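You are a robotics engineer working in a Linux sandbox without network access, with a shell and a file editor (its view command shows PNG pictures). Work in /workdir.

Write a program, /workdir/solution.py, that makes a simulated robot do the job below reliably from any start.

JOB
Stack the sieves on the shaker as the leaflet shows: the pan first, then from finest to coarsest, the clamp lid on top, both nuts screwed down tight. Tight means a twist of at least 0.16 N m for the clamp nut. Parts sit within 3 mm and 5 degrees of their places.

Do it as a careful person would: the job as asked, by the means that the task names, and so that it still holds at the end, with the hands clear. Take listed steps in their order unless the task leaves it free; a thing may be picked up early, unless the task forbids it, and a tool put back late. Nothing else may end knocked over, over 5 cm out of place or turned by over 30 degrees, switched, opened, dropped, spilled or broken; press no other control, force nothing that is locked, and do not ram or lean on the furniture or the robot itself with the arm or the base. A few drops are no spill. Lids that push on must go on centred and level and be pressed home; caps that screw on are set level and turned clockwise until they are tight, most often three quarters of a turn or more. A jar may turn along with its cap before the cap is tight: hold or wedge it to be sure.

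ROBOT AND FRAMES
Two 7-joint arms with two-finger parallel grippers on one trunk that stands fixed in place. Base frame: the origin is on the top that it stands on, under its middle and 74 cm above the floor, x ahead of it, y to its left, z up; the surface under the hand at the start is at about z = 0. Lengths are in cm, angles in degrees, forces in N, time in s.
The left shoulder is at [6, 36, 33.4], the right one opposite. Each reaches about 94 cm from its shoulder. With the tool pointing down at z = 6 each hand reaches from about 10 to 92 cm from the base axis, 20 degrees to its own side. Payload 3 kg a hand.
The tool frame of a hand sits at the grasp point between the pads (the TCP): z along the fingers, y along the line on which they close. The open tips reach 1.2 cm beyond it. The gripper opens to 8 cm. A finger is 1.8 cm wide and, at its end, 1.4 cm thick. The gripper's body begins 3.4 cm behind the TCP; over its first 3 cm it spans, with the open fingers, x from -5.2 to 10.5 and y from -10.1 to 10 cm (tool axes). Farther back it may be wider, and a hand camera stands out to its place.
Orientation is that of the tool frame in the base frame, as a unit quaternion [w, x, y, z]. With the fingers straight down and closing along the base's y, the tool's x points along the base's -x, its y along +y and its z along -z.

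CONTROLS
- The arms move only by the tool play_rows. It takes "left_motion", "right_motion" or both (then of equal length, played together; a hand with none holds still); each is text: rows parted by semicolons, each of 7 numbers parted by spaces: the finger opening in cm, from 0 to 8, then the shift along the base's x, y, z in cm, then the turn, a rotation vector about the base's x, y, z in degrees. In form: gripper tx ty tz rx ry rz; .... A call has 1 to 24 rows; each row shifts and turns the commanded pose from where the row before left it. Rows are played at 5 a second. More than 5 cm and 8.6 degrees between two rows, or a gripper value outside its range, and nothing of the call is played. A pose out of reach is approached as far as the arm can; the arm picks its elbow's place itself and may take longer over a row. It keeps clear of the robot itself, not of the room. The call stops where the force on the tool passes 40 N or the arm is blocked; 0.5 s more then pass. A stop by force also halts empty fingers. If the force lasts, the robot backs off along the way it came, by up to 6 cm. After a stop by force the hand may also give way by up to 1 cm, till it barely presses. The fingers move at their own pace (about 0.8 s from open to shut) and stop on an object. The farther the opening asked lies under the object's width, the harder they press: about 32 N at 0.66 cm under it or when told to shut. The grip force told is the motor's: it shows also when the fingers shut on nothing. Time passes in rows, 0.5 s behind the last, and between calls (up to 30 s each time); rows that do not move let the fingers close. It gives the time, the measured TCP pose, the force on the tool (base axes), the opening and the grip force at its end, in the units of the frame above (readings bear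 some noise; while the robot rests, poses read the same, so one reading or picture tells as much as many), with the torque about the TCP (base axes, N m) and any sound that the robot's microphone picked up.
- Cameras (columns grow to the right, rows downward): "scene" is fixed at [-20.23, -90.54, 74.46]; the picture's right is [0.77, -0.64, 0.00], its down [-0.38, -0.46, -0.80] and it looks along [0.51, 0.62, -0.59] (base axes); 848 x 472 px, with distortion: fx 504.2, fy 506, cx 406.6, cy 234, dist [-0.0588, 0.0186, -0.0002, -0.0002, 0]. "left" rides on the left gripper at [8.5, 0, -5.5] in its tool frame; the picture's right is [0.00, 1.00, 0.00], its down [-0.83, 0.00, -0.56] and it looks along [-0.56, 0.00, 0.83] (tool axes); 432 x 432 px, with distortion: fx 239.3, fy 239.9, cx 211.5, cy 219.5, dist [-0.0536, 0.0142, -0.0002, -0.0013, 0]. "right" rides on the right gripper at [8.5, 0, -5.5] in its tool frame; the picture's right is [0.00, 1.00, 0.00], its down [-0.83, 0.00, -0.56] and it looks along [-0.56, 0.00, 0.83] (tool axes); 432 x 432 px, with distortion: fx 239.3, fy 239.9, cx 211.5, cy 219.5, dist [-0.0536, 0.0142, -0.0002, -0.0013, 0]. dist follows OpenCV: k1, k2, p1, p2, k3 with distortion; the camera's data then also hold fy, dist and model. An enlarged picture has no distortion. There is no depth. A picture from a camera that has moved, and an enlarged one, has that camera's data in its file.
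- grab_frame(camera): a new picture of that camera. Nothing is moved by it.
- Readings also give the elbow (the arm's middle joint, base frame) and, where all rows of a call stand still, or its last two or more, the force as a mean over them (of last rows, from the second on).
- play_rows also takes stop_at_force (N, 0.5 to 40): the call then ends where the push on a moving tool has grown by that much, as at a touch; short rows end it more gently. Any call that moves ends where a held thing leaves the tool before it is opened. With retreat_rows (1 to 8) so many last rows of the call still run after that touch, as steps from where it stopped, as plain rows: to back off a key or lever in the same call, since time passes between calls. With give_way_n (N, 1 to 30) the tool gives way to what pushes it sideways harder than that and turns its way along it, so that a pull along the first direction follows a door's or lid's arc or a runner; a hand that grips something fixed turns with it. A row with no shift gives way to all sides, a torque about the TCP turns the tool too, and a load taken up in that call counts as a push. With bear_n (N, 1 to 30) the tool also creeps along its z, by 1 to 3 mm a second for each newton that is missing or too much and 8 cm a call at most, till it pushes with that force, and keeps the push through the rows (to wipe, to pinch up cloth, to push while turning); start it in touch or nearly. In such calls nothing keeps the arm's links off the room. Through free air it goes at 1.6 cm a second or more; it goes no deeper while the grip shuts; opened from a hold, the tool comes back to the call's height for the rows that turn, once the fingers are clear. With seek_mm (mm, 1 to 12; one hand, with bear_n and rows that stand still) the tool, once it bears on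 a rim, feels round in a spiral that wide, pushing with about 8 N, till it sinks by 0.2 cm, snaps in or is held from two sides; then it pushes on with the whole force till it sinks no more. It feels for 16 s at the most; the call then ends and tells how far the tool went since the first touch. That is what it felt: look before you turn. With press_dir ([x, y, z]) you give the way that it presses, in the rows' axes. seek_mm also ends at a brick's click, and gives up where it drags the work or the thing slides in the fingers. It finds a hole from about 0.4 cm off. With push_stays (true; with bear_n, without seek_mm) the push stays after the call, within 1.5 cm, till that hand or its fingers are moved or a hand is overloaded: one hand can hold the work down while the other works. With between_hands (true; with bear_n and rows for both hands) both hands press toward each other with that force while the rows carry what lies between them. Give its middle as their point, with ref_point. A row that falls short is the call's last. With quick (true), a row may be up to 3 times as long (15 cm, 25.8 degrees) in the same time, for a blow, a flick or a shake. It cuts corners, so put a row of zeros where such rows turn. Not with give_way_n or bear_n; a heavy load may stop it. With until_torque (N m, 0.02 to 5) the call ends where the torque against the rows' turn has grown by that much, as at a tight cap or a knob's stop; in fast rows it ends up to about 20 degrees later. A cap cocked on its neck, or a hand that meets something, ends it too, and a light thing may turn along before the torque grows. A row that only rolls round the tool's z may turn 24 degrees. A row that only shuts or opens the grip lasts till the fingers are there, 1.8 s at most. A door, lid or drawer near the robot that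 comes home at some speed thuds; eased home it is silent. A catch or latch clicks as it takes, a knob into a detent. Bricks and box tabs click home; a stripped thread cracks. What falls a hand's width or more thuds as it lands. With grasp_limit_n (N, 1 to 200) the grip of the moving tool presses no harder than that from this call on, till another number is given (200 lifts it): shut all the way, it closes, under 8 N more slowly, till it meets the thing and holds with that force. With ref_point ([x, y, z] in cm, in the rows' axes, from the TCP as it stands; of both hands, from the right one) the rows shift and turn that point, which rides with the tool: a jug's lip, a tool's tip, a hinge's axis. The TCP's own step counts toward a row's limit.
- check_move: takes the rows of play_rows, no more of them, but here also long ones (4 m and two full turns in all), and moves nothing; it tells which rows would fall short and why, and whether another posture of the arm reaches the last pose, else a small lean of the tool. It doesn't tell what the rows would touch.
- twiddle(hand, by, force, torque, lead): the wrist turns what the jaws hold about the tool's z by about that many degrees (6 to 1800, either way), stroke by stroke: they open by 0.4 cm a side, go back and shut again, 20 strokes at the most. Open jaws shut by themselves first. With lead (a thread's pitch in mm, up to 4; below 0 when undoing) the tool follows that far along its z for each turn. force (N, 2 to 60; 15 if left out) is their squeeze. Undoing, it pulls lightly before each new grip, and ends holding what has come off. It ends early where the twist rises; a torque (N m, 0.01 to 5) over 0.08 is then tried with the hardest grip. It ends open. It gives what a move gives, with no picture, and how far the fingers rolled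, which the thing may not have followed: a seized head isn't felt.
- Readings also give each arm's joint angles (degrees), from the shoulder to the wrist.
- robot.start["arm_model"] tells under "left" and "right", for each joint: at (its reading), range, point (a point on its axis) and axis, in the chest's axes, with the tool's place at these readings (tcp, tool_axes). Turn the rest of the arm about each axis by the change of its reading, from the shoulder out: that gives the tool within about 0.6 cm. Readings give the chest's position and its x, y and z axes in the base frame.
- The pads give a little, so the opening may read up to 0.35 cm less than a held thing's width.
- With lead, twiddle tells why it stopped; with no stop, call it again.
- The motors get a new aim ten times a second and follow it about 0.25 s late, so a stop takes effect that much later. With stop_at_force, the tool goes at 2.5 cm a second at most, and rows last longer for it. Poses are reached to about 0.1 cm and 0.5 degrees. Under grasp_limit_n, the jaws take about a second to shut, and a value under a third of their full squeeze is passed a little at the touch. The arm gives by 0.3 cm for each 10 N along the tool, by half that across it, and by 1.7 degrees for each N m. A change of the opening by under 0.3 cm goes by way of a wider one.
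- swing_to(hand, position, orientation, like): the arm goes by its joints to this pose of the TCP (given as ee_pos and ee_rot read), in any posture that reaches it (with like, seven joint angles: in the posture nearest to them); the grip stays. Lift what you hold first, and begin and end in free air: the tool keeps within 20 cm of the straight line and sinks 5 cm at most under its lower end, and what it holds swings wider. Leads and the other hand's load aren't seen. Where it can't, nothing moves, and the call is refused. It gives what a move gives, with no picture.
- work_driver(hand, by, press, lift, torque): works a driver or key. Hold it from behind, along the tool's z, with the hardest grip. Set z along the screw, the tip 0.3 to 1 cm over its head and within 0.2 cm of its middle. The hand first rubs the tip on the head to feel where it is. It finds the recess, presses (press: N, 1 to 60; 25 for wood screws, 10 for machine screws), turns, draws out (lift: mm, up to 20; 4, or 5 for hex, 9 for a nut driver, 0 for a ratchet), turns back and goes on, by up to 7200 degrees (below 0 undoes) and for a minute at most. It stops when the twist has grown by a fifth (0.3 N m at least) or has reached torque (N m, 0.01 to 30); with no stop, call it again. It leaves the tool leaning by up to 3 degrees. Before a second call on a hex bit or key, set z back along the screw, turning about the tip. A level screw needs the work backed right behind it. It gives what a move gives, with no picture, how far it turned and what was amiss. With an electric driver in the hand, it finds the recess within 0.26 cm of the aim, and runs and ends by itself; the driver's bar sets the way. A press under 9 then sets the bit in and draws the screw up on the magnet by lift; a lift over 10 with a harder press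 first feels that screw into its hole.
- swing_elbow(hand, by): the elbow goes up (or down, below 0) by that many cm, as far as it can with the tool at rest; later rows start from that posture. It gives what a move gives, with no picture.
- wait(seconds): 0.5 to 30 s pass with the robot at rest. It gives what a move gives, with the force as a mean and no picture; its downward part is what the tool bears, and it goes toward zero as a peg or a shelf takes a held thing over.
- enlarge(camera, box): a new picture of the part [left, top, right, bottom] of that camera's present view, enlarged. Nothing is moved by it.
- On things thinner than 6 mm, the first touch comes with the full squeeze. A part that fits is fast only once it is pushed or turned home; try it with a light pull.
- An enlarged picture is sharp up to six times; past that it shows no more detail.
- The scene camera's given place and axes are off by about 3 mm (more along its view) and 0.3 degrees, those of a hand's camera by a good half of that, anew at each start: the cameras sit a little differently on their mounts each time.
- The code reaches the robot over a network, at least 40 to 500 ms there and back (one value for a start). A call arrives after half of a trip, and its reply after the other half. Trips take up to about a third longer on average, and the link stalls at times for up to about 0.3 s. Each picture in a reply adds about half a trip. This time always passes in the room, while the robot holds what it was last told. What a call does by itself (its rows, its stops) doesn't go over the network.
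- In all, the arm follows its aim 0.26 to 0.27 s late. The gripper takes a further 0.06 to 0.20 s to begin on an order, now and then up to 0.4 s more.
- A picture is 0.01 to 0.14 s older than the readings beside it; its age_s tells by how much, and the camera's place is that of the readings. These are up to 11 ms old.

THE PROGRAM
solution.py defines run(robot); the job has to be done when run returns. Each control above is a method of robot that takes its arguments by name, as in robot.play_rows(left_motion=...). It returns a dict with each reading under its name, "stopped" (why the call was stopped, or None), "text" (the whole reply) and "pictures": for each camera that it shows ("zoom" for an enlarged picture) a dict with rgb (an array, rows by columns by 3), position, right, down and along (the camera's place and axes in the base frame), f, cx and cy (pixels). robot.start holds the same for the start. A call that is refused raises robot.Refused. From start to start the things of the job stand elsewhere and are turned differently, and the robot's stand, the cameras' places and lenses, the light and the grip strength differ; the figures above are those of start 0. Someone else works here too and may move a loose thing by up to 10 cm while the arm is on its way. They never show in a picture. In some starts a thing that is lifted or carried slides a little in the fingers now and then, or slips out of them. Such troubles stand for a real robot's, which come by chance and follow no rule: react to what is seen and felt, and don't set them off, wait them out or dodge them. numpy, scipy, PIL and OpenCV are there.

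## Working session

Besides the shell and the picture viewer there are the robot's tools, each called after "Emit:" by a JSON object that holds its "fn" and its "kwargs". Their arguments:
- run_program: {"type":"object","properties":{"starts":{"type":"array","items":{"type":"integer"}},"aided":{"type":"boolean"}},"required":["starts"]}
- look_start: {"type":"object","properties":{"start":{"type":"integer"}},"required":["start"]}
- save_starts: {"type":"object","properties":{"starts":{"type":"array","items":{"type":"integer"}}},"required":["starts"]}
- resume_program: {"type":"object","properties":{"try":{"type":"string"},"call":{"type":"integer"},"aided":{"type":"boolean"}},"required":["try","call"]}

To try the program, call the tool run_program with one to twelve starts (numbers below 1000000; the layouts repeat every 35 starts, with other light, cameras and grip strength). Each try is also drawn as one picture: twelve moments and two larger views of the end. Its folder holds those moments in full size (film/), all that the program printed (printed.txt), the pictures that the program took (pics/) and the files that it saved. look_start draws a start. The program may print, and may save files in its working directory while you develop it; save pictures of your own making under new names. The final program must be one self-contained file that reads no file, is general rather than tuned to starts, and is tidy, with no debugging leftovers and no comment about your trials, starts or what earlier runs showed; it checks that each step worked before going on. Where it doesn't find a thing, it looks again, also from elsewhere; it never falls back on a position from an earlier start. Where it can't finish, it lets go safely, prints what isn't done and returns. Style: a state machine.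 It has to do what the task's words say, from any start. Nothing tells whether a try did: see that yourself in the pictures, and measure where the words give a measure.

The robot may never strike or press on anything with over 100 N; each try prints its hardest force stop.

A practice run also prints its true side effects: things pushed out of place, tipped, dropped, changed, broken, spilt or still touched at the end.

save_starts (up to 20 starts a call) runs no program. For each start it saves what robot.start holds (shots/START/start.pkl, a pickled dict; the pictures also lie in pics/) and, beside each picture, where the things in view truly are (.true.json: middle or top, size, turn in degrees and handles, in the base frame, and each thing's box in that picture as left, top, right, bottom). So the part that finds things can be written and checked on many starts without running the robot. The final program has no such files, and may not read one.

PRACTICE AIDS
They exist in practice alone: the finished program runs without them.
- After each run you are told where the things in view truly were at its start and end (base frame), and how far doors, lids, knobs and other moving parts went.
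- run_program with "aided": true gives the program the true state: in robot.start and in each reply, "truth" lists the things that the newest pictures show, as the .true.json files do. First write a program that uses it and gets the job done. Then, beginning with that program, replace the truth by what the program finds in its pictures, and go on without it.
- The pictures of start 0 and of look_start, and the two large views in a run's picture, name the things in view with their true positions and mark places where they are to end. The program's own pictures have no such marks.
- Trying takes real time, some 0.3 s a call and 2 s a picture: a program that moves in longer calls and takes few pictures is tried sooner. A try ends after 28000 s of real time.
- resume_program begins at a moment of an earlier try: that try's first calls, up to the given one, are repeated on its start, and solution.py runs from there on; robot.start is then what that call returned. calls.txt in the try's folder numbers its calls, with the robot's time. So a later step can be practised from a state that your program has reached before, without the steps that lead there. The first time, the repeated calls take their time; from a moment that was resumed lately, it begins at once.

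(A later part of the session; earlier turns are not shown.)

```bash
cd /workdir && wc -l src/* && cat src/p1_base.py src/p4_hand.py
```

```text
  118 src/p1_base.py
  196 src/p2_arm.py
  366 src/p3_vision.py
  121 src/p4_hand.py
  673 src/p5_job.py
 1474 total
"""Stack the pan and the sieves on the shaker, fit the clamp lid and screw both nuts tight.

The program is a state machine (class Job).  It finds the things with the hand cameras by
fitting edge models to the pictures, plans the arms' ways in joint space, and checks every
step by touch and by sight.  Lengths are in cm, angles in degrees, the frame is the base's.
"""
import itertools
from dataclasses import dataclass, replace
from enum import Enum

import cv2
import numpy as np
from scipy.optimize import least_squares
from scipy.sparse.csgraph import dijkstra
from scipy.spatial.transform import Rotation

# ---------------------------------------------------------------- the things' dimensions
# Each thing's frame has its origin in the middle of its underside, with z up.
SIEVE_R, SIEVE_INNER_R, SIEVE_H = 5.32, 5.0, 3.8     # the pan is shaped like a sieve
SKIRT_R, SKIRT_H = 4.85, 0.8                         # the part that nests in the one below
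BAND_Z = (1.4, 3.25)                                 # the coloured band round a sieve
DECK_HALF, DECK_Z = (6.48, 10.5), 5.1                # the shaker; its rods lie on its y axis
HOUSING_HALF, HOUSING_Z = (7.8, 12.3), 3.7
RING_R, RING_Z = (5.0, 5.725), 6.07
ROD_Y, ROD_R, ROD_Z, TIP_R = 8.85, 0.4, 23.9, 0.3
LID_DISC_Z, BAR_Z, BAR_HALF = 1.06, 1.97, 1.4        # the lid; its bar lies on its x axis
HOLE_R, KNOB_HALF, KNOB_Z = 0.54, (2.4, 1.1), 4.2
NUT_R, NUT_LOBE, NUT_BORE_R = 1.75, 0.21, 0.47
NUT_COLLAR_R, NUT_COLLAR_H, NUT_H = 1.0, 0.5, 2.0
NUT_SIDE_R, THREAD_PITCH = 1.7, 0.125                # on its side, a nut stands on two lobes
LEAFLET_HALF, LEAFLET_TOP = 21.0, (15.3, 26.5)
BRACKET_X, BRACKET_SIZE = -2.0, (9.7, 2.7, 9.0)      # the plate that carries the robot's mast

X, Y, Z = np.eye(3)
DOWN = np.diag([-1.0, 1.0, -1.0])                    # the tool with its fingers straight down


# ---------------------------------------------------------------- frames
def _turns(degrees, i, j):
    a = np.radians(np.asarray(degrees, float))
    m = np.broadcast_to(np.eye(3), a.shape + (3, 3)).copy()
    m[..., i, i] = m[..., j, j] = np.cos(a)
    m[..., j, i], m[..., i, j] = np.sin(a), -np.sin(a)
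    return m


def rot_y(degrees):
    return _turns(degrees, 2, 0)


def rot_z(degrees):
    return _turns(degrees, 0, 1)


def rot(vector):
    return Rotation.from_rotvec(vector, degrees=True).as_matrix()


def rot_vector(matrix):
    return Rotation.from_matrix(matrix).as_rotvec(degrees=True)


def wrap(degrees, period=360):
    return (degrees + period / 2) % period - period / 2


def norm(v):
    return np.linalg.norm(v, axis=-1)


def unit(v):
    return v / np.maximum(norm(v), 1e-9)[..., None]


@dataclass
class Pose:
    p: np.ndarray
    r: np.ndarray

    @staticmethod
    def upright(x, y, z=0.0, yaw=0.0):
        return Pose(np.array([x, y, z], float), rot_z(yaw))

    def __mul__(self, other):
        return Pose(self.p + self.r @ other.p, self.r @ other.r)

    def __call__(self, points):
        return np.asarray(points, float) @ self.r.T + self.p

    def inverse(self):
        return Pose(-self.p @ self.r, self.r.T)

    def raised(self, height):
        return Pose(self.p + height * Z, self.r)

    def turned(self, yaw):
        return Pose(self.p, rot_z(yaw) @ self.r)

    def levelled(self):
        return Pose.upright(*self.p, self.yaw)

    def nudged(self, step):
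        """Shifted by step[:3] and turned by step[3:], both along its own axes."""
        return self * Pose(np.asarray(step[:3], float), rot(step[3:]))

    @property
    def yaw(self):
        return np.degrees(np.arctan2(self.r[1, 0], self.r[0, 0]))

    @property
    def tilt(self):
        return np.degrees(np.arccos(min(1.0, abs(self.r[2, 2]))))


class Trouble(Exception):
    """A step did not work; the state machine decides what to do about it."""




# ---------------------------------------------------------------- a hand
CARRY_TILT = 55             # how far the tool may lean while it carries something


def finger_balls(opening):
    return [[0, side * (opening / 2 + y), z, radius] for side in (1, -1)
            for y, z, radius in ((0.7, 0.3, 1.1), (1.5, -2.0, 1.5))]


class Hand:
    """One arm with its gripper and its camera."""

    def __init__(self, robot, name):
        self.robot, self.name = robot, name
        self.arm = Arm(name, robot.start)
        self.order = 8.0                # the opening that is asked of the fingers
        self.drift = np.zeros(3), np.eye(3)     # from the readings' frame to the pictures'
        self.mount = np.zeros(6)        # how far the camera is off its given place
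        self.shaker = None              # the shaker's pose as this arm measures it
        self.view = None
        self.read(robot.start)

    @property
    def pose(self):
        return Pose(self.reading.p + self.drift[0], self.drift[1] @ self.reading.r)

    def read(self, reply):
        w, x, y, z = reply[f"{self.name}_ee_rot"]
        self.reading = Pose(np.array(reply[f"{self.name}_ee_pos"], float),
                            Rotation.from_quat([x, y, z, w]).as_matrix())
        self.q = np.array(reply[f"{self.name}_joint angles"], float)
        self.opening = reply[f"{self.name}_grip_width"]
        self.force = np.array(reply[f"{self.name}_force"], float)
        self.torque = np.array(reply[f"{self.name}_torque"], float)
        return reply

    def wait(self, seconds=0.5):
        self.read(self.robot.wait(seconds=seconds))

    def play(self, rows, **options):
        """Plays rows of shift and turn; returns why they were stopped, if they were."""
        text = ";".join(" ".join(f"{v:.4f}" for v in (self.order, *row)) for row in rows)
        return self.read(self.robot.play_rows(**{f"{self.name}_motion": text}, **options))["stopped"]

    def set_fingers(self, opening, **options):
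        self.order = opening
        self.play(np.zeros((4, 6)), **options)

    def twiddle(self, degrees, torque):
        """Turns a nut along its thread, stroke by stroke; returns why that stopped, if it did."""
        reply = self.robot.twiddle(hand=self.name, by=degrees, torque=torque,
                                   lead=10 * THREAD_PITCH * (1 if degrees > 0 else -1))
        self.read(reply)
        self.order = float(np.clip(self.opening, NUTS.opening, 8))
        return reply["stopped"]

    def move(self, target, pace=2.0, **options):
        step = np.r_[target.p - self.pose.p, rot_vector(target.r @ self.pose.r.T)]
        count = int(np.clip(np.ceil(max(norm(step[:3]) / pace, norm(step[3:]) / 4)), 1, 24))
        return self.play([step / count] * count, **options)

    def go(self, target, **options):
        """A straight move that is to touch nothing."""
        stopped = self.move(target, **options)
        if stopped or norm(target.p - self.pose.p) > 1.0:
            reason = stopped.split(": ", 1)[-1].split(";")[0] if stopped else "it fell short"
            raise Trouble(f"the {self.name} hand did not get through: {reason}")

    def settle(self, target, tolerance=0.06):
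        """Goes to a pose close by as exactly as the joints' friction allows."""
        for share in (1.0, *[0.6] * 7):
            shift, turn = target.p - self.pose.p, rot_vector(target.r @ self.pose.r.T)
            if norm(shift * [1, 1, 0.5]) < tolerance and norm(turn) < 6 * tolerance:
                break
            self.go(Pose(self.pose.p + share * shift, rot(share * turn) @ self.pose.r), pace=0.5)

    def swing(self, goal, obstacles, load=()):
        """Goes to a posture, round the obstacles; load holds balls that cover what it carries."""
        carrying = len(load) > 0
        extra = [*finger_balls(self.opening), *load]
        path = self.arm.route(self.q, goal, obstacles, extra, CARRY_TILT if carrying else 180)
        if path is None:
            raise Trouble(f"the {self.name} arm finds no free way")
        for start, end in zip(path, path[1:]):
            for q in self.arm.legs(start, end, 2.5 if carrying else 12):
                pose = self.arm.tool(q)
                x, y, z, w = Rotation.from_matrix(pose.r).as_quat()
                try:
                    stopped = self.read(self.robot.swing_to(
                        hand=self.name, position=pose.p.tolist(), orientation=[w, x, y, z],
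                        like=q.tolist()))["stopped"]
                except self.robot.Refused:      # too near the robot for a swing: go there straight
                    stopped = self.go(pose, stop_at_force=15)
                if stopped:
                    raise Trouble(f"the {self.name} arm was stopped ({stopped})")

    def look(self):
        self.wait()
        data = self.robot.grab_frame(camera=self.name)["pictures"][self.name]
        self.view = Picture(data, self.mount, self.opening)
        self.drift = self.view.tool.p - self.reading.p, self.view.tool.r @ self.reading.r.T
        self.barrel = data["dist"][0]
        return self.view

    def zoom(self, point, radius):
        """An enlarged part of the last view, round a ball."""
        view = self.view
        offset = view.project(point) - view.centre
        size = np.array(view.image.shape[1::-1])
        half = np.clip(1.08 * radius * view.scale(point) * np.hypot(1, norm(offset) / view.f),
                       size[0] / 12, size.min() / 2 - 1)
        middle = view.centre + offset * (1 + self.barrel * (norm(offset) / view.f) ** 2)
        middle = middle.clip(half, size - half)
        box = [int(v) for v in (*(middle - half), *(middle + half))]
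        data = self.robot.enlarge(camera=self.name, box=box)["pictures"]["zoom"]
        return Picture(data, self.mount, self.opening)

    def close_up(self, shape, pose):
        return self.zoom(pose([0, 0, shape.middle]), shape.size)
```

```bash
cd /workdir && cat src/p5_job.py | head -520
```

```text
# ---------------------------------------------------------------- how each kind of thing is handled
@dataclass(eq=False)
class Kind:
    name: str
    shape: Shape
    count: int              # how many of them the job needs
    circle: tuple           # radius and height of the circle by which it is spotted
    period: float           # the turn after which it looks the same; 0 if it is round
    grips: list             # its possible poses in the frame of an upright tool
    leans: tuple            # how the tool may lean, about its closing line, to put it in its place
    opening: float          # of the fingers, before and after the grip
    width: tuple            # the range of openings at which the fingers hold it
    balls: list             # (x, y, z, radius): they cover it
    righting: Pose = None   # if it has fallen over: the pose in which to let it go on the table


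WALL_R = 5.12               # where flat pads on either side of a sieve's wall have their middle
RIM_BALLS = [[x, y, z, 2.3] for x, y, z, *_ in loop(3.6, 1.9, 10)]
SIEVES = Kind("sieve", PAN, 5, (WALL_R, SIEVE_H), 0,
              [Pose(np.array([0, y, 2.9]), DOWN) for y in (WALL_R, -WALL_R)], (0, 22),
              3.0, (0.12, 0.9), RIM_BALLS)
LIDS = Kind("lid", LID, 1, (WALL_R, LID_DISC_Z), 180, [Pose(3.5 * Z, DOWN)], (0, 22),
            5.0, (1.6, 2.5), RIM_BALLS + [[x, 0, 1.5, 1.6] for x in (-9, -7, 7, 9)])
NUT_GRIP_Z = 1.9
NUTS = Kind("nut", NUT, 2, (NUT_R, NUT_H), 72,
            [Pose(NUT_GRIP_Z * Z, rot_z(yaw) @ DOWN) for yaw in (0, 18, 180, 198)], (0,),
            5.5, (3.0, 4.1), [[0, 0, 1.2, 2.3]])
KINDS = [SIEVES, LIDS, NUTS]


def fallen_nuts(shape, period, hold):
    """A nut that lies like this is taken by a leaning tool and let go nearly a quarter turn on."""
    turned = Pose(np.zeros(3), rot_y(75))
    lowest = (turned * shape.lie)(shape.edges[:, :3])[:, 2].min()
    return replace(NUTS, shape=shape, period=period, leans=(45, -30), righting=turned.raised(-lowest),
                   grips=[Pose(np.array(hold), rot_z(yaw) @ DOWN) for yaw in (0, 180)])


NUT_LIES = [NUTS, fallen_nuts(NUT_ON_SIDE, 360, (-0.3, 0, 2.2)),
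            fallen_nuts(NUT_ON_HEAD, 72, (-0.4, 0, 1.8))]


@dataclass(eq=False)
class Thing:
    kind: Kind
    pose: Pose
    pitch: float = 0.0      # of a sieve's mesh; 0 for the pan

    @property
    def shape(self):
        return SIEVE if self.pitch else self.kind.shape

    @property
    def name(self):
        if self.kind is not SIEVES:
            return self.kind.name
        return f"sieve with wires {10 * self.pitch:.1f} mm apart" if self.pitch else "pan"

    def balls(self, grip):
        """Balls in the tool's frame that cover it when it is held like this."""
        balls = np.array(self.kind.balls)
        return np.c_[grip(balls[:, :3]), balls[:, 3]]


@dataclass
class Plan:
    hand: Hand
    grip: Pose              # the thing in the tool's frame
    pick: Pose              # the thing on the table, turned to suit the grip
    place: Pose             # the thing in its place
    pick_q: np.ndarray      # the arm's postures above both
    place_q: np.ndarray
    final: bool             # False if the place is only a better spot on the table


class State(Enum):
    """Each state is carried out by the method of Job that its value names."""
    SURVEY = "survey"
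    CALIBRATE = "calibrate"
    INSPECT = "inspect"
    CHOOSE = "choose"
    APPROACH = "approach"
    GRASP = "grasp"
    CARRY = "carry"
    SET_DOWN = "set_down"
    SEAT = "seat"
    START_NUT = "start_nut"
    REACH_NUT = "reach_nut"
    SCREW = "screw"
    RELEASE = "release"
    CHECK = "check"
    RECOVER = "recover"
    REVIEW = "review"
    ABANDON = "abandon"
    PARK = "park"
    DONE = "done"


STEPS = ["the pan", "the finest sieve", "the second sieve", "the third sieve", "the coarsest sieve",
         "the lid", "the first nut", "the second nut"]
PATIENCE = 8                # troubles in a row after which the job is given up
DETOUR_LEANS = (0, 22, -20, 35, 45)
HOVER, LOW_HOVER = 9.0, 3.5     # how far above its grip the hand looks at a thing
OVER_RODS = ROD_Z + 3.0     # the height of a carried thing's underside above the shaker
STACK_STEP = SIEVE_H - SKIRT_H
PAN_Z = RING_Z - SKIRT_H
NUT_HOME_Z = PAN_Z + SIEVES.count * STACK_STEP + BAR_Z
TIGHT = 0.3                 # N m: well over the 0.16 that counts as tight
PROBES = np.vstack([np.zeros((2, 2)), loop(0.1, 0, 5)[:, :2], loop(0.2, 0, 8)[:, :2]])
SURVEY_VIEWS = [("left", 43, 12), ("left", 43, 42), ("right", 43, -12), ("right", 43, -40)]
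CALIBRATION_VIEWS = [(-45, 10), (0, 34), (45, 0), (90, 34), (135, 10), (90, -15), (45, 45)]


# ---------------------------------------------------------------- the job
class Job:
    def __init__(self, robot):
        self.robot = robot
        self.hands = {name: Hand(robot, name) for name in ("left", "right")}
        self.shaker = self.leaflet = None
        self.right_limit = -53.0
        self.loose, self.placed = [], []
        self.thing = self.plan = self.hand = None
        self.grip = None                # the held thing in the tool's frame
        self.first_nut = None           # with its plan; it is tried again after the second
        self.troubles = 0

    def run(self, state=State.SURVEY):
        while state is not State.DONE:
            try:
                state = getattr(self, state.value)()
            except (Trouble, self.robot.Refused) as trouble:
                print(f"{state.name}: {trouble}")
                self.troubles += 1
                if self.troubles <= PATIENCE + 2:
                    state = State.RECOVER
                else:
                    state = State.ABANDON if self.troubles == PATIENCE + 3 else State.DONE
        rest = STEPS[len(self.placed):]
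        print("Not done: " + ", ".join(rest) if rest else "The stack is built and clamped.")

    # ------------------------------------------------------------ what is where
    def obstacles(self, hand, without=None):
        found = Obstacles(self.right_limit)
        found.cylinder((-0.5, 0), 5, 7)                         # the mast: foot, bracket and pole
        found.box(Pose.upright(BRACKET_X, 0), BRACKET_SIZE)
        found.box(Pose(np.array([-10.0, 0, 50]), rot_y(-13)), (3, 3, 45))
        for other in self.hands.values():
            if other is not hand:
                found.cylinder(other.arm.shoulder, 10, 75)
                found.box(Pose(other.arm.shoulder, np.eye(3)), (8, 15, 9))
        if self.shaker is None or self.leaflet is None:
            found.box(Pose.upright(55, 0), (35, 50, LEAFLET_TOP[1]))
            return found
        shaker = hand.shaker or self.shaker
        found.box(shaker, (*HOUSING_HALF, HOUSING_Z))
        found.box(shaker, (*DECK_HALF, DECK_Z))
        found.cylinder(shaker.p, RING_R[1], RING_Z + STACK_STEP * min(SIEVES.count, len(self.placed)))
        for y in (ROD_Y, -ROD_Y):
            found.cylinder(shaker([0, y, 0]), ROD_R, ROD_Z)
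        if len(self.placed) > SIEVES.count:
            found.box(shaker.raised(ROD_Z - 1), (2, ROD_Y + 2, 1.6))
        back, height = LEAFLET_TOP
        face = Pose(np.array([back, 0, height]) / 2, rot_y(np.degrees(np.arctan2(back, height))))
        found.box(self.leaflet * face, (0.5, LEAFLET_HALF + 1, norm(face.p)))
        found.box(self.leaflet * Pose.upright(back + 2, 0), (2, LEAFLET_HALF + 1, height))
        for thing in self.loose:
            if thing is without:
                continue
            if thing.kind in NUT_LIES:
                found.cylinder(thing.pose.p, NUT_R + NUT_LOBE, 2 * thing.shape.middle)
            elif thing.kind is SIEVES:
                found.cylinder(thing.pose.p, SIEVE_R, SIEVE_H)
            else:
                found.cylinder(thing.pose.p, SIEVE_R, LID_DISC_Z)
                found.box(thing.pose, (ROD_Y + BAR_HALF, BAR_HALF, BAR_Z))
                found.box(thing.pose, (*KNOB_HALF, KNOB_Z))
        return found

    def missing(self, kind):
        return kind.count - sum(thing.kind.name == kind.name for thing in self.loose + self.placed)

    def all_found(self):
        return self.shaker and self.leaflet and not any(map(self.missing, KINDS))

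    def target(self, hand):
        """Where the next thing belongs, and the turns about z in which it may be put there."""
        level = len(self.placed)
        if level <= SIEVES.count:
            pose = hand.shaker * Pose.upright(0, 0, PAN_Z + STACK_STEP * level)
            return pose, np.arange(0, 360, 10) if level < SIEVES.count else (90, -90)
        side = 1 if level == SIEVES.count + 1 else -1
        return hand.shaker * Pose.upright(0, side * ROD_Y, ROD_Z), np.arange(0, 360, 20)

    def near_shaker(self, point):
        return self.shaker is not None and norm((point - self.shaker.p)[:2]) < 14 and point[2] > DECK_Z

    # ------------------------------------------------------------ looking
    def take(self, hand):
        """Makes this hand the working one; the other waits out of the way."""
        for other in sorted(self.hands.values(), key=lambda other: other is not self.hand):
            if other is not hand and norm(other.q - Arm.PARKED) > 20:
                self.hand = other
                other.swing(Arm.PARKED, self.obstacles(other))
        self.hand = hand

    def viewpoint(self, hand, position, turn):
        """The posture that puts the camera at the position, and its cost; or None, inf."""
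        pose = Pose(position - turn @ CAMERA.p, turn)
        return hand.arm.best_posture(pose, self.obstacles(hand), finger_balls(8), gap=3)

    def can_reach(self, hand, q):
        return hand.arm.route(hand.q, q, self.obstacles(hand), finger_balls(8)) is not None

    def view_from(self, hand, q):
        self.take(hand)
        if hand.order < 8:
            hand.set_fingers(8)
        hand.swing(q, self.obstacles(hand))
        return hand.look()

    def views_of(self, point, distance, count, pitches=(22, 45)):
        """Looks at a point from so many sides in turn; yields the hand that is looking."""
        options, used = [], []
        for hand, yaw, pitch in itertools.product(self.hands.values(), range(0, 360, 40), pitches):
            turn = rot_z(yaw + 17 * self.troubles) @ rot_y(pitch) @ DOWN
            position = point - distance * turn @ SIGHT
            if self.obstacles(hand).room(np.linspace(position, point, 30)[:-8]).min() > 0:
                q, cost = self.viewpoint(hand, position, turn)
                if q is not None:
                    options.append((cost + 1.0 * (hand is not self.hand), hand, q, position))
        for _, hand, q, position in sorted(options, key=lambda option: option[0]):
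            if (len(used) < count and all(norm(position - old) > distance / 4 for old in used)
                    and self.can_reach(hand, q)):
                used.append(position)
                self.view_from(hand, q)
                yield hand

    def taken(self, spot, radius):
        """Whether something that is known already stands in the way of a thing at the spot."""
        if self.shaker and (abs(self.shaker.inverse()(spot)[:2]) < HOUSING_HALF).all():
            return True
        return any(norm((thing.pose.p - spot)[:2]) < radius + thing.kind.circle[0] - 1.5
                   for thing in self.loose)

    def identify(self, hand, shape, spot, height, period):
        """The pose of the shape whose circle was seen at the spot, if a close-up confirms it."""
        guess = Pose.upright(*at_height(hand.view, spot, height)[:2])
        guess = search(shape, guess, hand.view, (0.6, 0.6, 0, 0, 0, period / 2))
        outline = guess(loop(shape.size * 0.8, shape.middle)[:, :3])
        if score(shape, guess, hand.view) < 0.5 or hand.view.shows(outline).mean() < 0.8:
            return None
        pose, quality = locate(shape, guess, hand.close_up(shape, guess), 0.4, period / 30)
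        return pose if quality > 0.66 else None

    def find_fallen_nut(self, hand):
        """A nut that has been in the fingers may lie any way up, near where it was."""
        spots = [spot for spot in round_spots(hand.view, NUT_R, NUT_H, 0.15)
                 if norm(spot - self.thing.pose.p) < 30 and not self.taken(spot, NUT_R)]
        for spot in spots[:2]:
            picture = hand.zoom(spot, 4.5)
            (pose, quality), kind = max((
                (locate(kind.shape, Pose.upright(*spot[:2], 0, yaw), picture, 1.8, 36), kind)
                for kind in NUT_LIES for yaw in range(0, kind.period, 72)), key=lambda fit: fit[0][1])
            axis = (pose * kind.shape.lie).r[:, 2] if kind.shape.lie else Z
            edge_on = abs(axis @ unit(picture.camera.p - pose.p)) < 0.3
            if quality > 0.55 and not edge_on and self.missing(NUTS) and not self.taken(pose.p, NUT_R):
                self.loose.append(Thing(kind, pose))

    def scan(self, hand):
        """Notes the things of the job that the hand's last view shows."""
        if self.thing and self.thing.kind in NUT_LIES and self.missing(NUTS):
            self.find_fallen_nut(hand)
        spots = round_spots(hand.view, WALL_R, SIEVE_H, 0.2)
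        for spot in spots:
            self.shaker = self.shaker or self.identify(hand, SHAKER, spot, RING_Z, 180)
        for kind in KINDS:
            radius, height = kind.circle
            for spot in round_spots(hand.view, radius, height, 0.15) if kind is NUTS else spots:
                if self.missing(kind) and not self.taken(spot, radius):
                    pose = self.identify(hand, kind.shape, spot, height, kind.period)
                    if pose and not self.taken(pose.p, radius):
                        self.loose.append(Thing(kind, pose))
                        self.right_limit = min(self.right_limit, pose.p[1] - 16)

    def aim(self):
        """Looks at the thing that the hand is above, and corrects the plan's pick."""
        thing, plan, hand = self.thing, self.plan, self.hand
        picture = hand.look()
        if thing.kind in NUT_LIES:
            picture = hand.zoom(plan.pick([0, 0, 1]), 3.5)
        pose, quality = locate(thing.shape, plan.pick, picture, 0.9, 4 if thing.kind.period else 0)
        if quality < 0.5:
            raise Trouble(f"the {thing.name} is not where it was")
        thing.pose = plan.pick = pose
        return pose * plan.grip.inverse()

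    def holding(self):
        return self.grip is not None and self.thing.kind.width[0] < self.hand.opening < self.thing.kind.width[1]

    def feel_grip(self):
        """Checks that the thing is in the fingers and measures how it lies there."""
        hand, thing = self.hand, self.thing
        picture = hand.look()
        if not self.holding():
            raise Trouble(f"the {thing.name} is not in the fingers")
        pose, quality = fit(thing.shape, picture.tool * self.grip, picture, (0.5, 0.1, 0.8, 0, 6, 0),
                            (0.3, 0.1, 0.5, 1, 5, 1), picture.tool)
        grip = picture.tool.inverse() * pose
        if quality > 0.45 and thing.kind not in NUT_LIES:   # a nut is too small to tell its depth
            self.grip = grip
        off = self.plan.grip * grip.inverse()
        if self.plan.final and (quality < 0.45 or norm(off.p) > 1.1 or norm(rot_vector(off.r)[:2]) > 7):
            raise Trouble(f"the {thing.name} does not lie in the fingers as it should")

    def see_nut(self, picture, rod, height):
        """The pose of a nut at about this height on the rod, or None."""
        pose, quality = fit(NUT, Pose.upright(*rod.p[:2], height), picture,
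                            (0.08, 0.08, 0.8, 0, 0, 36), (0.05, 0.05, 0.5, 0.5, 0.5, 10))
        return pose if quality > 0.45 else None

    def see_seated(self, picture, place):
        """Whether the picture shows the present sieve or lid level and home in its place."""
        pose, quality = fit(self.thing.shape, place, picture, (0.25, 0.25, 0, 0, 0, 0), (0.2, 0.2, 0.1, 1, 1, 1))
        return quality > 0.5 and pose.tilt < 2.5 and norm(pose.p - place.p) < 0.35

    # ------------------------------------------------------------ planning
    def best_way_down(self, hand, poses, rise, obstacles, opening):
        """Of the tool poses, the one that the arm can come down on most easily: its index, its
        cost and the posture at the top of the way."""
        arm, extra = hand.arm, finger_balls(opening)
        heights = np.linspace(0, rise, 2 + int(rise / 6))[1:]
        best = None, np.inf, None
        for index, pose in enumerate(poses):
            q, cost = arm.best_posture(pose, obstacles, extra, gap=0.5)
            for height in heights:
                if cost < best[1]:
                    q = arm.nearest(pose.raised(height), q)
                    room = -1 if q is None else arm.clearance(q, obstacles, extra)
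                    cost += np.inf if room < 0.5 else (arm.strain(q) + 0.4 * max(0, 4 - room)) / len(heights)
            if cost < best[1]:
                best = index, cost, q
        return best

    def best_place(self, hand, grip, spot):
        """The present thing's pose in its place, or else at the spot, with the cost and posture."""
        target, turns = (spot, np.arange(0, 360, 20)) if spot else self.target(hand)
        places = [target.turned(yaw) for yaw in turns]
        index, cost, q = self.best_way_down(
            hand, [pose * grip.inverse() for pose in places], HOVER if spot else OVER_RODS - target.p[2],
            self.obstacles(hand, without=self.thing), self.thing.kind.opening)
        return None if index is None else places[index], cost, q

    def holds(self, leans):
        """Ways to take hold of the present thing: cost, hand, grip, its pose and the posture."""
        thing, kind = self.thing, self.thing.kind
        picks = [thing.pose.turned(yaw) for yaw in np.arange(0, 360, kind.period or 15)]
        for hand, grip, lean in itertools.product(self.hands.values(), kind.grips, leans):
            grip = Pose(np.zeros(3), rot_y(-lean)) * grip
            index, cost, q = self.best_way_down(
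                hand, [pose * grip.inverse() for pose in picks], HOVER,
                self.obstacles(hand, without=thing), kind.opening)
            if index is not None:
                yield cost + 0.3 * (hand is not self.hand) + abs(lean) / 30, hand, grip, picks[index], q

    def best_plan(self, leans, spots=(None,)):
        """The cheapest way to take the present thing to its place, or else to one of the spots."""
        holds = list(self.holds(leans))
        for spot in spots:
            options = []
            for cost, hand, grip, pick, pick_q in holds:
                place, place_cost, place_q = self.best_place(hand, grip, spot)
                if place:
                    plan = Plan(hand, grip, pick, place, pick_q, place_q, spot is None)
                    options.append((cost + place_cost, plan))
            for _, plan in sorted(options, key=lambda option: option[0])[:8]:
                extra = [*finger_balls(0), *self.thing.balls(plan.grip)]
                obstacles = self.obstacles(plan.hand, without=self.thing)
                way = plan.hand.arm.route(plan.pick_q, plan.place_q, obstacles, extra, CARRY_TILT)
                if way is not None and self.can_reach(plan.hand, plan.pick_q):
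                    return plan
        return None

    def free_spots(self, point):
        """Some spots on the table with room for the present thing; roomy and near ones first."""
        spots = np.array(list(itertools.product(range(20, 52, 4), range(-40, 44, 4), [0.0])))
        room = np.min([self.obstacles(hand, without=self.thing).room(spots + z * Z)
                       for hand in self.hands.values() for z in (1, 10, 20)], 0) - self.thing.shape.size
        order = np.argsort(norm(spots - point) - 3 * np.minimum(room, 10))
        return [Pose.upright(*spots[i]) for i in order if room[i] > 1.5][self.troubles % 3::3][:8]

    # ------------------------------------------------------------ moving what is held
    def enter(self, place, mouth):
        """Lowers the held thing past the height above its place at which a fit begins.  Where it
        comes down on an edge, it is lifted and tried a little to the side."""
        hand = self.hand
        for aside in PROBES:
            aim = place * Pose.upright(*aside)
            hand.settle(aim.raised(mouth + 0.3) * self.grip.inverse())
            hand.move(aim.raised(mouth - 0.55) * self.grip.inverse(), pace=0.2, stop_at_force=5)
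            self.feel_grip()
            pose = hand.pose * self.grip
            if pose.p[2] + SKIRT_R * np.radians(pose.tilt) < place.p[2] + mouth - 0.25:
                return
        raise Trouble(f"the {self.thing.name} does not go in")

    def let_go(self, rise):
        hand = self.hand
        hand.set_fingers(max(hand.order, self.thing.kind.opening))
        self.grip = None
        hand.go(hand.pose.raised(3), stop_at_force=6)
        hand.go(hand.pose.raised(max(0, rise - 3)))

    def done_with_thing(self):
        if self.thing not in self.placed:
            self.loose = [thing for thing in self.loose if thing is not self.thing]
            self.placed.append(self.thing)
        self.troubles = 0
        return State.CHOOSE

    # ------------------------------------------------------------ the states
    def survey(self):
        """Finds the shaker, the leaflet and all loose things; first from high up, then closer."""
        last = self.thing.pose.p if self.thing else np.array([30.0, 0, 0])
        self.loose, self.plan, views = [], None, []
        for name, x, y in SURVEY_VIEWS:
            hand, shift = self.hands[name], 4 * np.sin(2.0 * self.troubles)
            q, _ = self.viewpoint(hand, np.array([x + shift, y + shift, 55]), rot_y(30) @ DOWN)
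            if q is not None:
                views.append(self.view_from(hand, q))
                self.scan(hand)
        self.leaflet = self.leaflet or find_leaflet(views)
        if self.shaker is None or self.leaflet is None:
            raise Trouble("the shaker or the leaflet was not found")
        tiles = np.array(list(itertools.product((12, 34, 56), range(-55, 60, 22), [0.0])))
        closer = itertools.chain(self.views_of(last, 38, 3), *(
            self.views_of(tile, 38, 1) for tile in tiles[np.argsort(norm(tiles - last))]))
        while not self.all_found() and (hand := next(closer, None)):
            self.scan(hand)
        if not self.all_found():
            raise Trouble("not found: " + ", ".join(kind.name for kind in KINDS if self.missing(kind)))
        return State.CALIBRATE

    def calibrate(self):
        """Measures each camera's place on its hand, and where that hand finds the shaker."""
        for hand in sorted(self.hands.values(), key=lambda hand: hand is not self.hand):
            if hand.shaker:
                continue
            views = []
            for yaw, pitch in CALIBRATION_VIEWS:
                turn = rot_z(hand.arm.side * yaw + 10 * self.troubles) @ rot_y(pitch) @ DOWN
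                q, _ = self.viewpoint(hand, self.shaker([0, 0, 8]) - 41 * turn @ SIGHT, turn)
                if q is None or len(views) == 5:
                    continue
                self.view_from(hand, q)
                whole = hand.close_up(SHAKER, self.shaker)
                pose = search(SHAKER, self.shaker, whole, (0.8, 0.8, 0.6, 0, 0, 1))
                tips = [hand.zoom(tip, 2.5) for tip in pose([[0, y, ROD_Z - 1] for y in (ROD_Y, -ROD_Y)])
                        if hand.view.shows(tip)]
                pose = refine(SHAKER, pose, [whole, *tips], (2, 2, 2, 0.3, 0.3, 5))
                if score(SHAKER, pose, whole) > 0.6:
                    views.append((whole.given, whole.camera.inverse() * pose))
            mount, shaker, error = calibrate(views, self.shaker)
            if len(views) < 4 or error > 0.06:
                raise Trouble(f"the {hand.name} camera's views of the shaker disagree")
            hand.mount, hand.shaker = mount, shaker
        return State.INSPECT

    def inspect(self):
        """Measures the mesh of each loose sieve from close by."""
        sieves = [thing for thing in self.loose if thing.kind is SIEVES]
        for thing in sorted(sieves, key=lambda thing: thing.pose.p[1] * self.hand.arm.side):
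            for hand in self.views_of(thing.pose.p, 30, 3):
                pose, quality = locate(PAN, thing.pose, hand.view, 0.9, 0)
                if quality > 0.55:
                    thing.pose, thing.pitch = pose, mesh_pitch(hand.zoom(pose.p + Z, 3.2), pose)
                    break
            else:
                raise Trouble("a sieve is not where it was")
        pitches = np.array([thing.pitch for thing in self.placed if thing.kind is SIEVES]
                           + sorted(thing.pitch for thing in sieves))
        if pitches[0] > 0 or (pitches[1:] <= 1.4 * pitches[:-1]).any():
            raise Trouble("the meshes could not be told apart")
        return State.CHOOSE

    def choose(self):
        """Picks the next thing and plans its way; if need be, by way of a better spot."""
        if self.troubles > PATIENCE:
            return State.PARK
        if not self.loose:
            if not self.first_nut:
                return State.PARK
            (self.thing, self.plan), self.first_nut = self.first_nut, None
            return State.REACH_NUT
        order = [kind.name for kind in KINDS]
        self.thing = min(self.loose, key=lambda thing: (order.index(thing.kind.name), thing.pitch))
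        kind, spots = self.thing.kind, self.free_spots(self.thing.pose.p)
        if kind.righting:
            self.plan = self.best_plan(kind.leans, [spot * kind.righting for spot in spots])
        else:
            self.plan = self.best_plan(kind.leans)
        self.plan = self.plan or self.best_plan(DETOUR_LEANS, spots)
        if not self.plan:
            raise Trouble(f"neither arm can take the {self.thing.name} to its place")
        return State.APPROACH

    def approach(self):
        hand = self.plan.hand
        self.take(hand)
        hand.swing(self.plan.pick_q, self.obstacles(hand))
        tool = self.aim()
        hand.order = self.thing.kind.opening
        hand.go(tool.raised(LOW_HOVER), stop_at_force=8)
        return State.GRASP

    def grasp(self):
        hand, tool = self.hand, self.aim()
        hand.settle(tool.raised(LOW_HOVER), 0.2)
        hand.go(tool, pace=0.3, stop_at_force=5)
```

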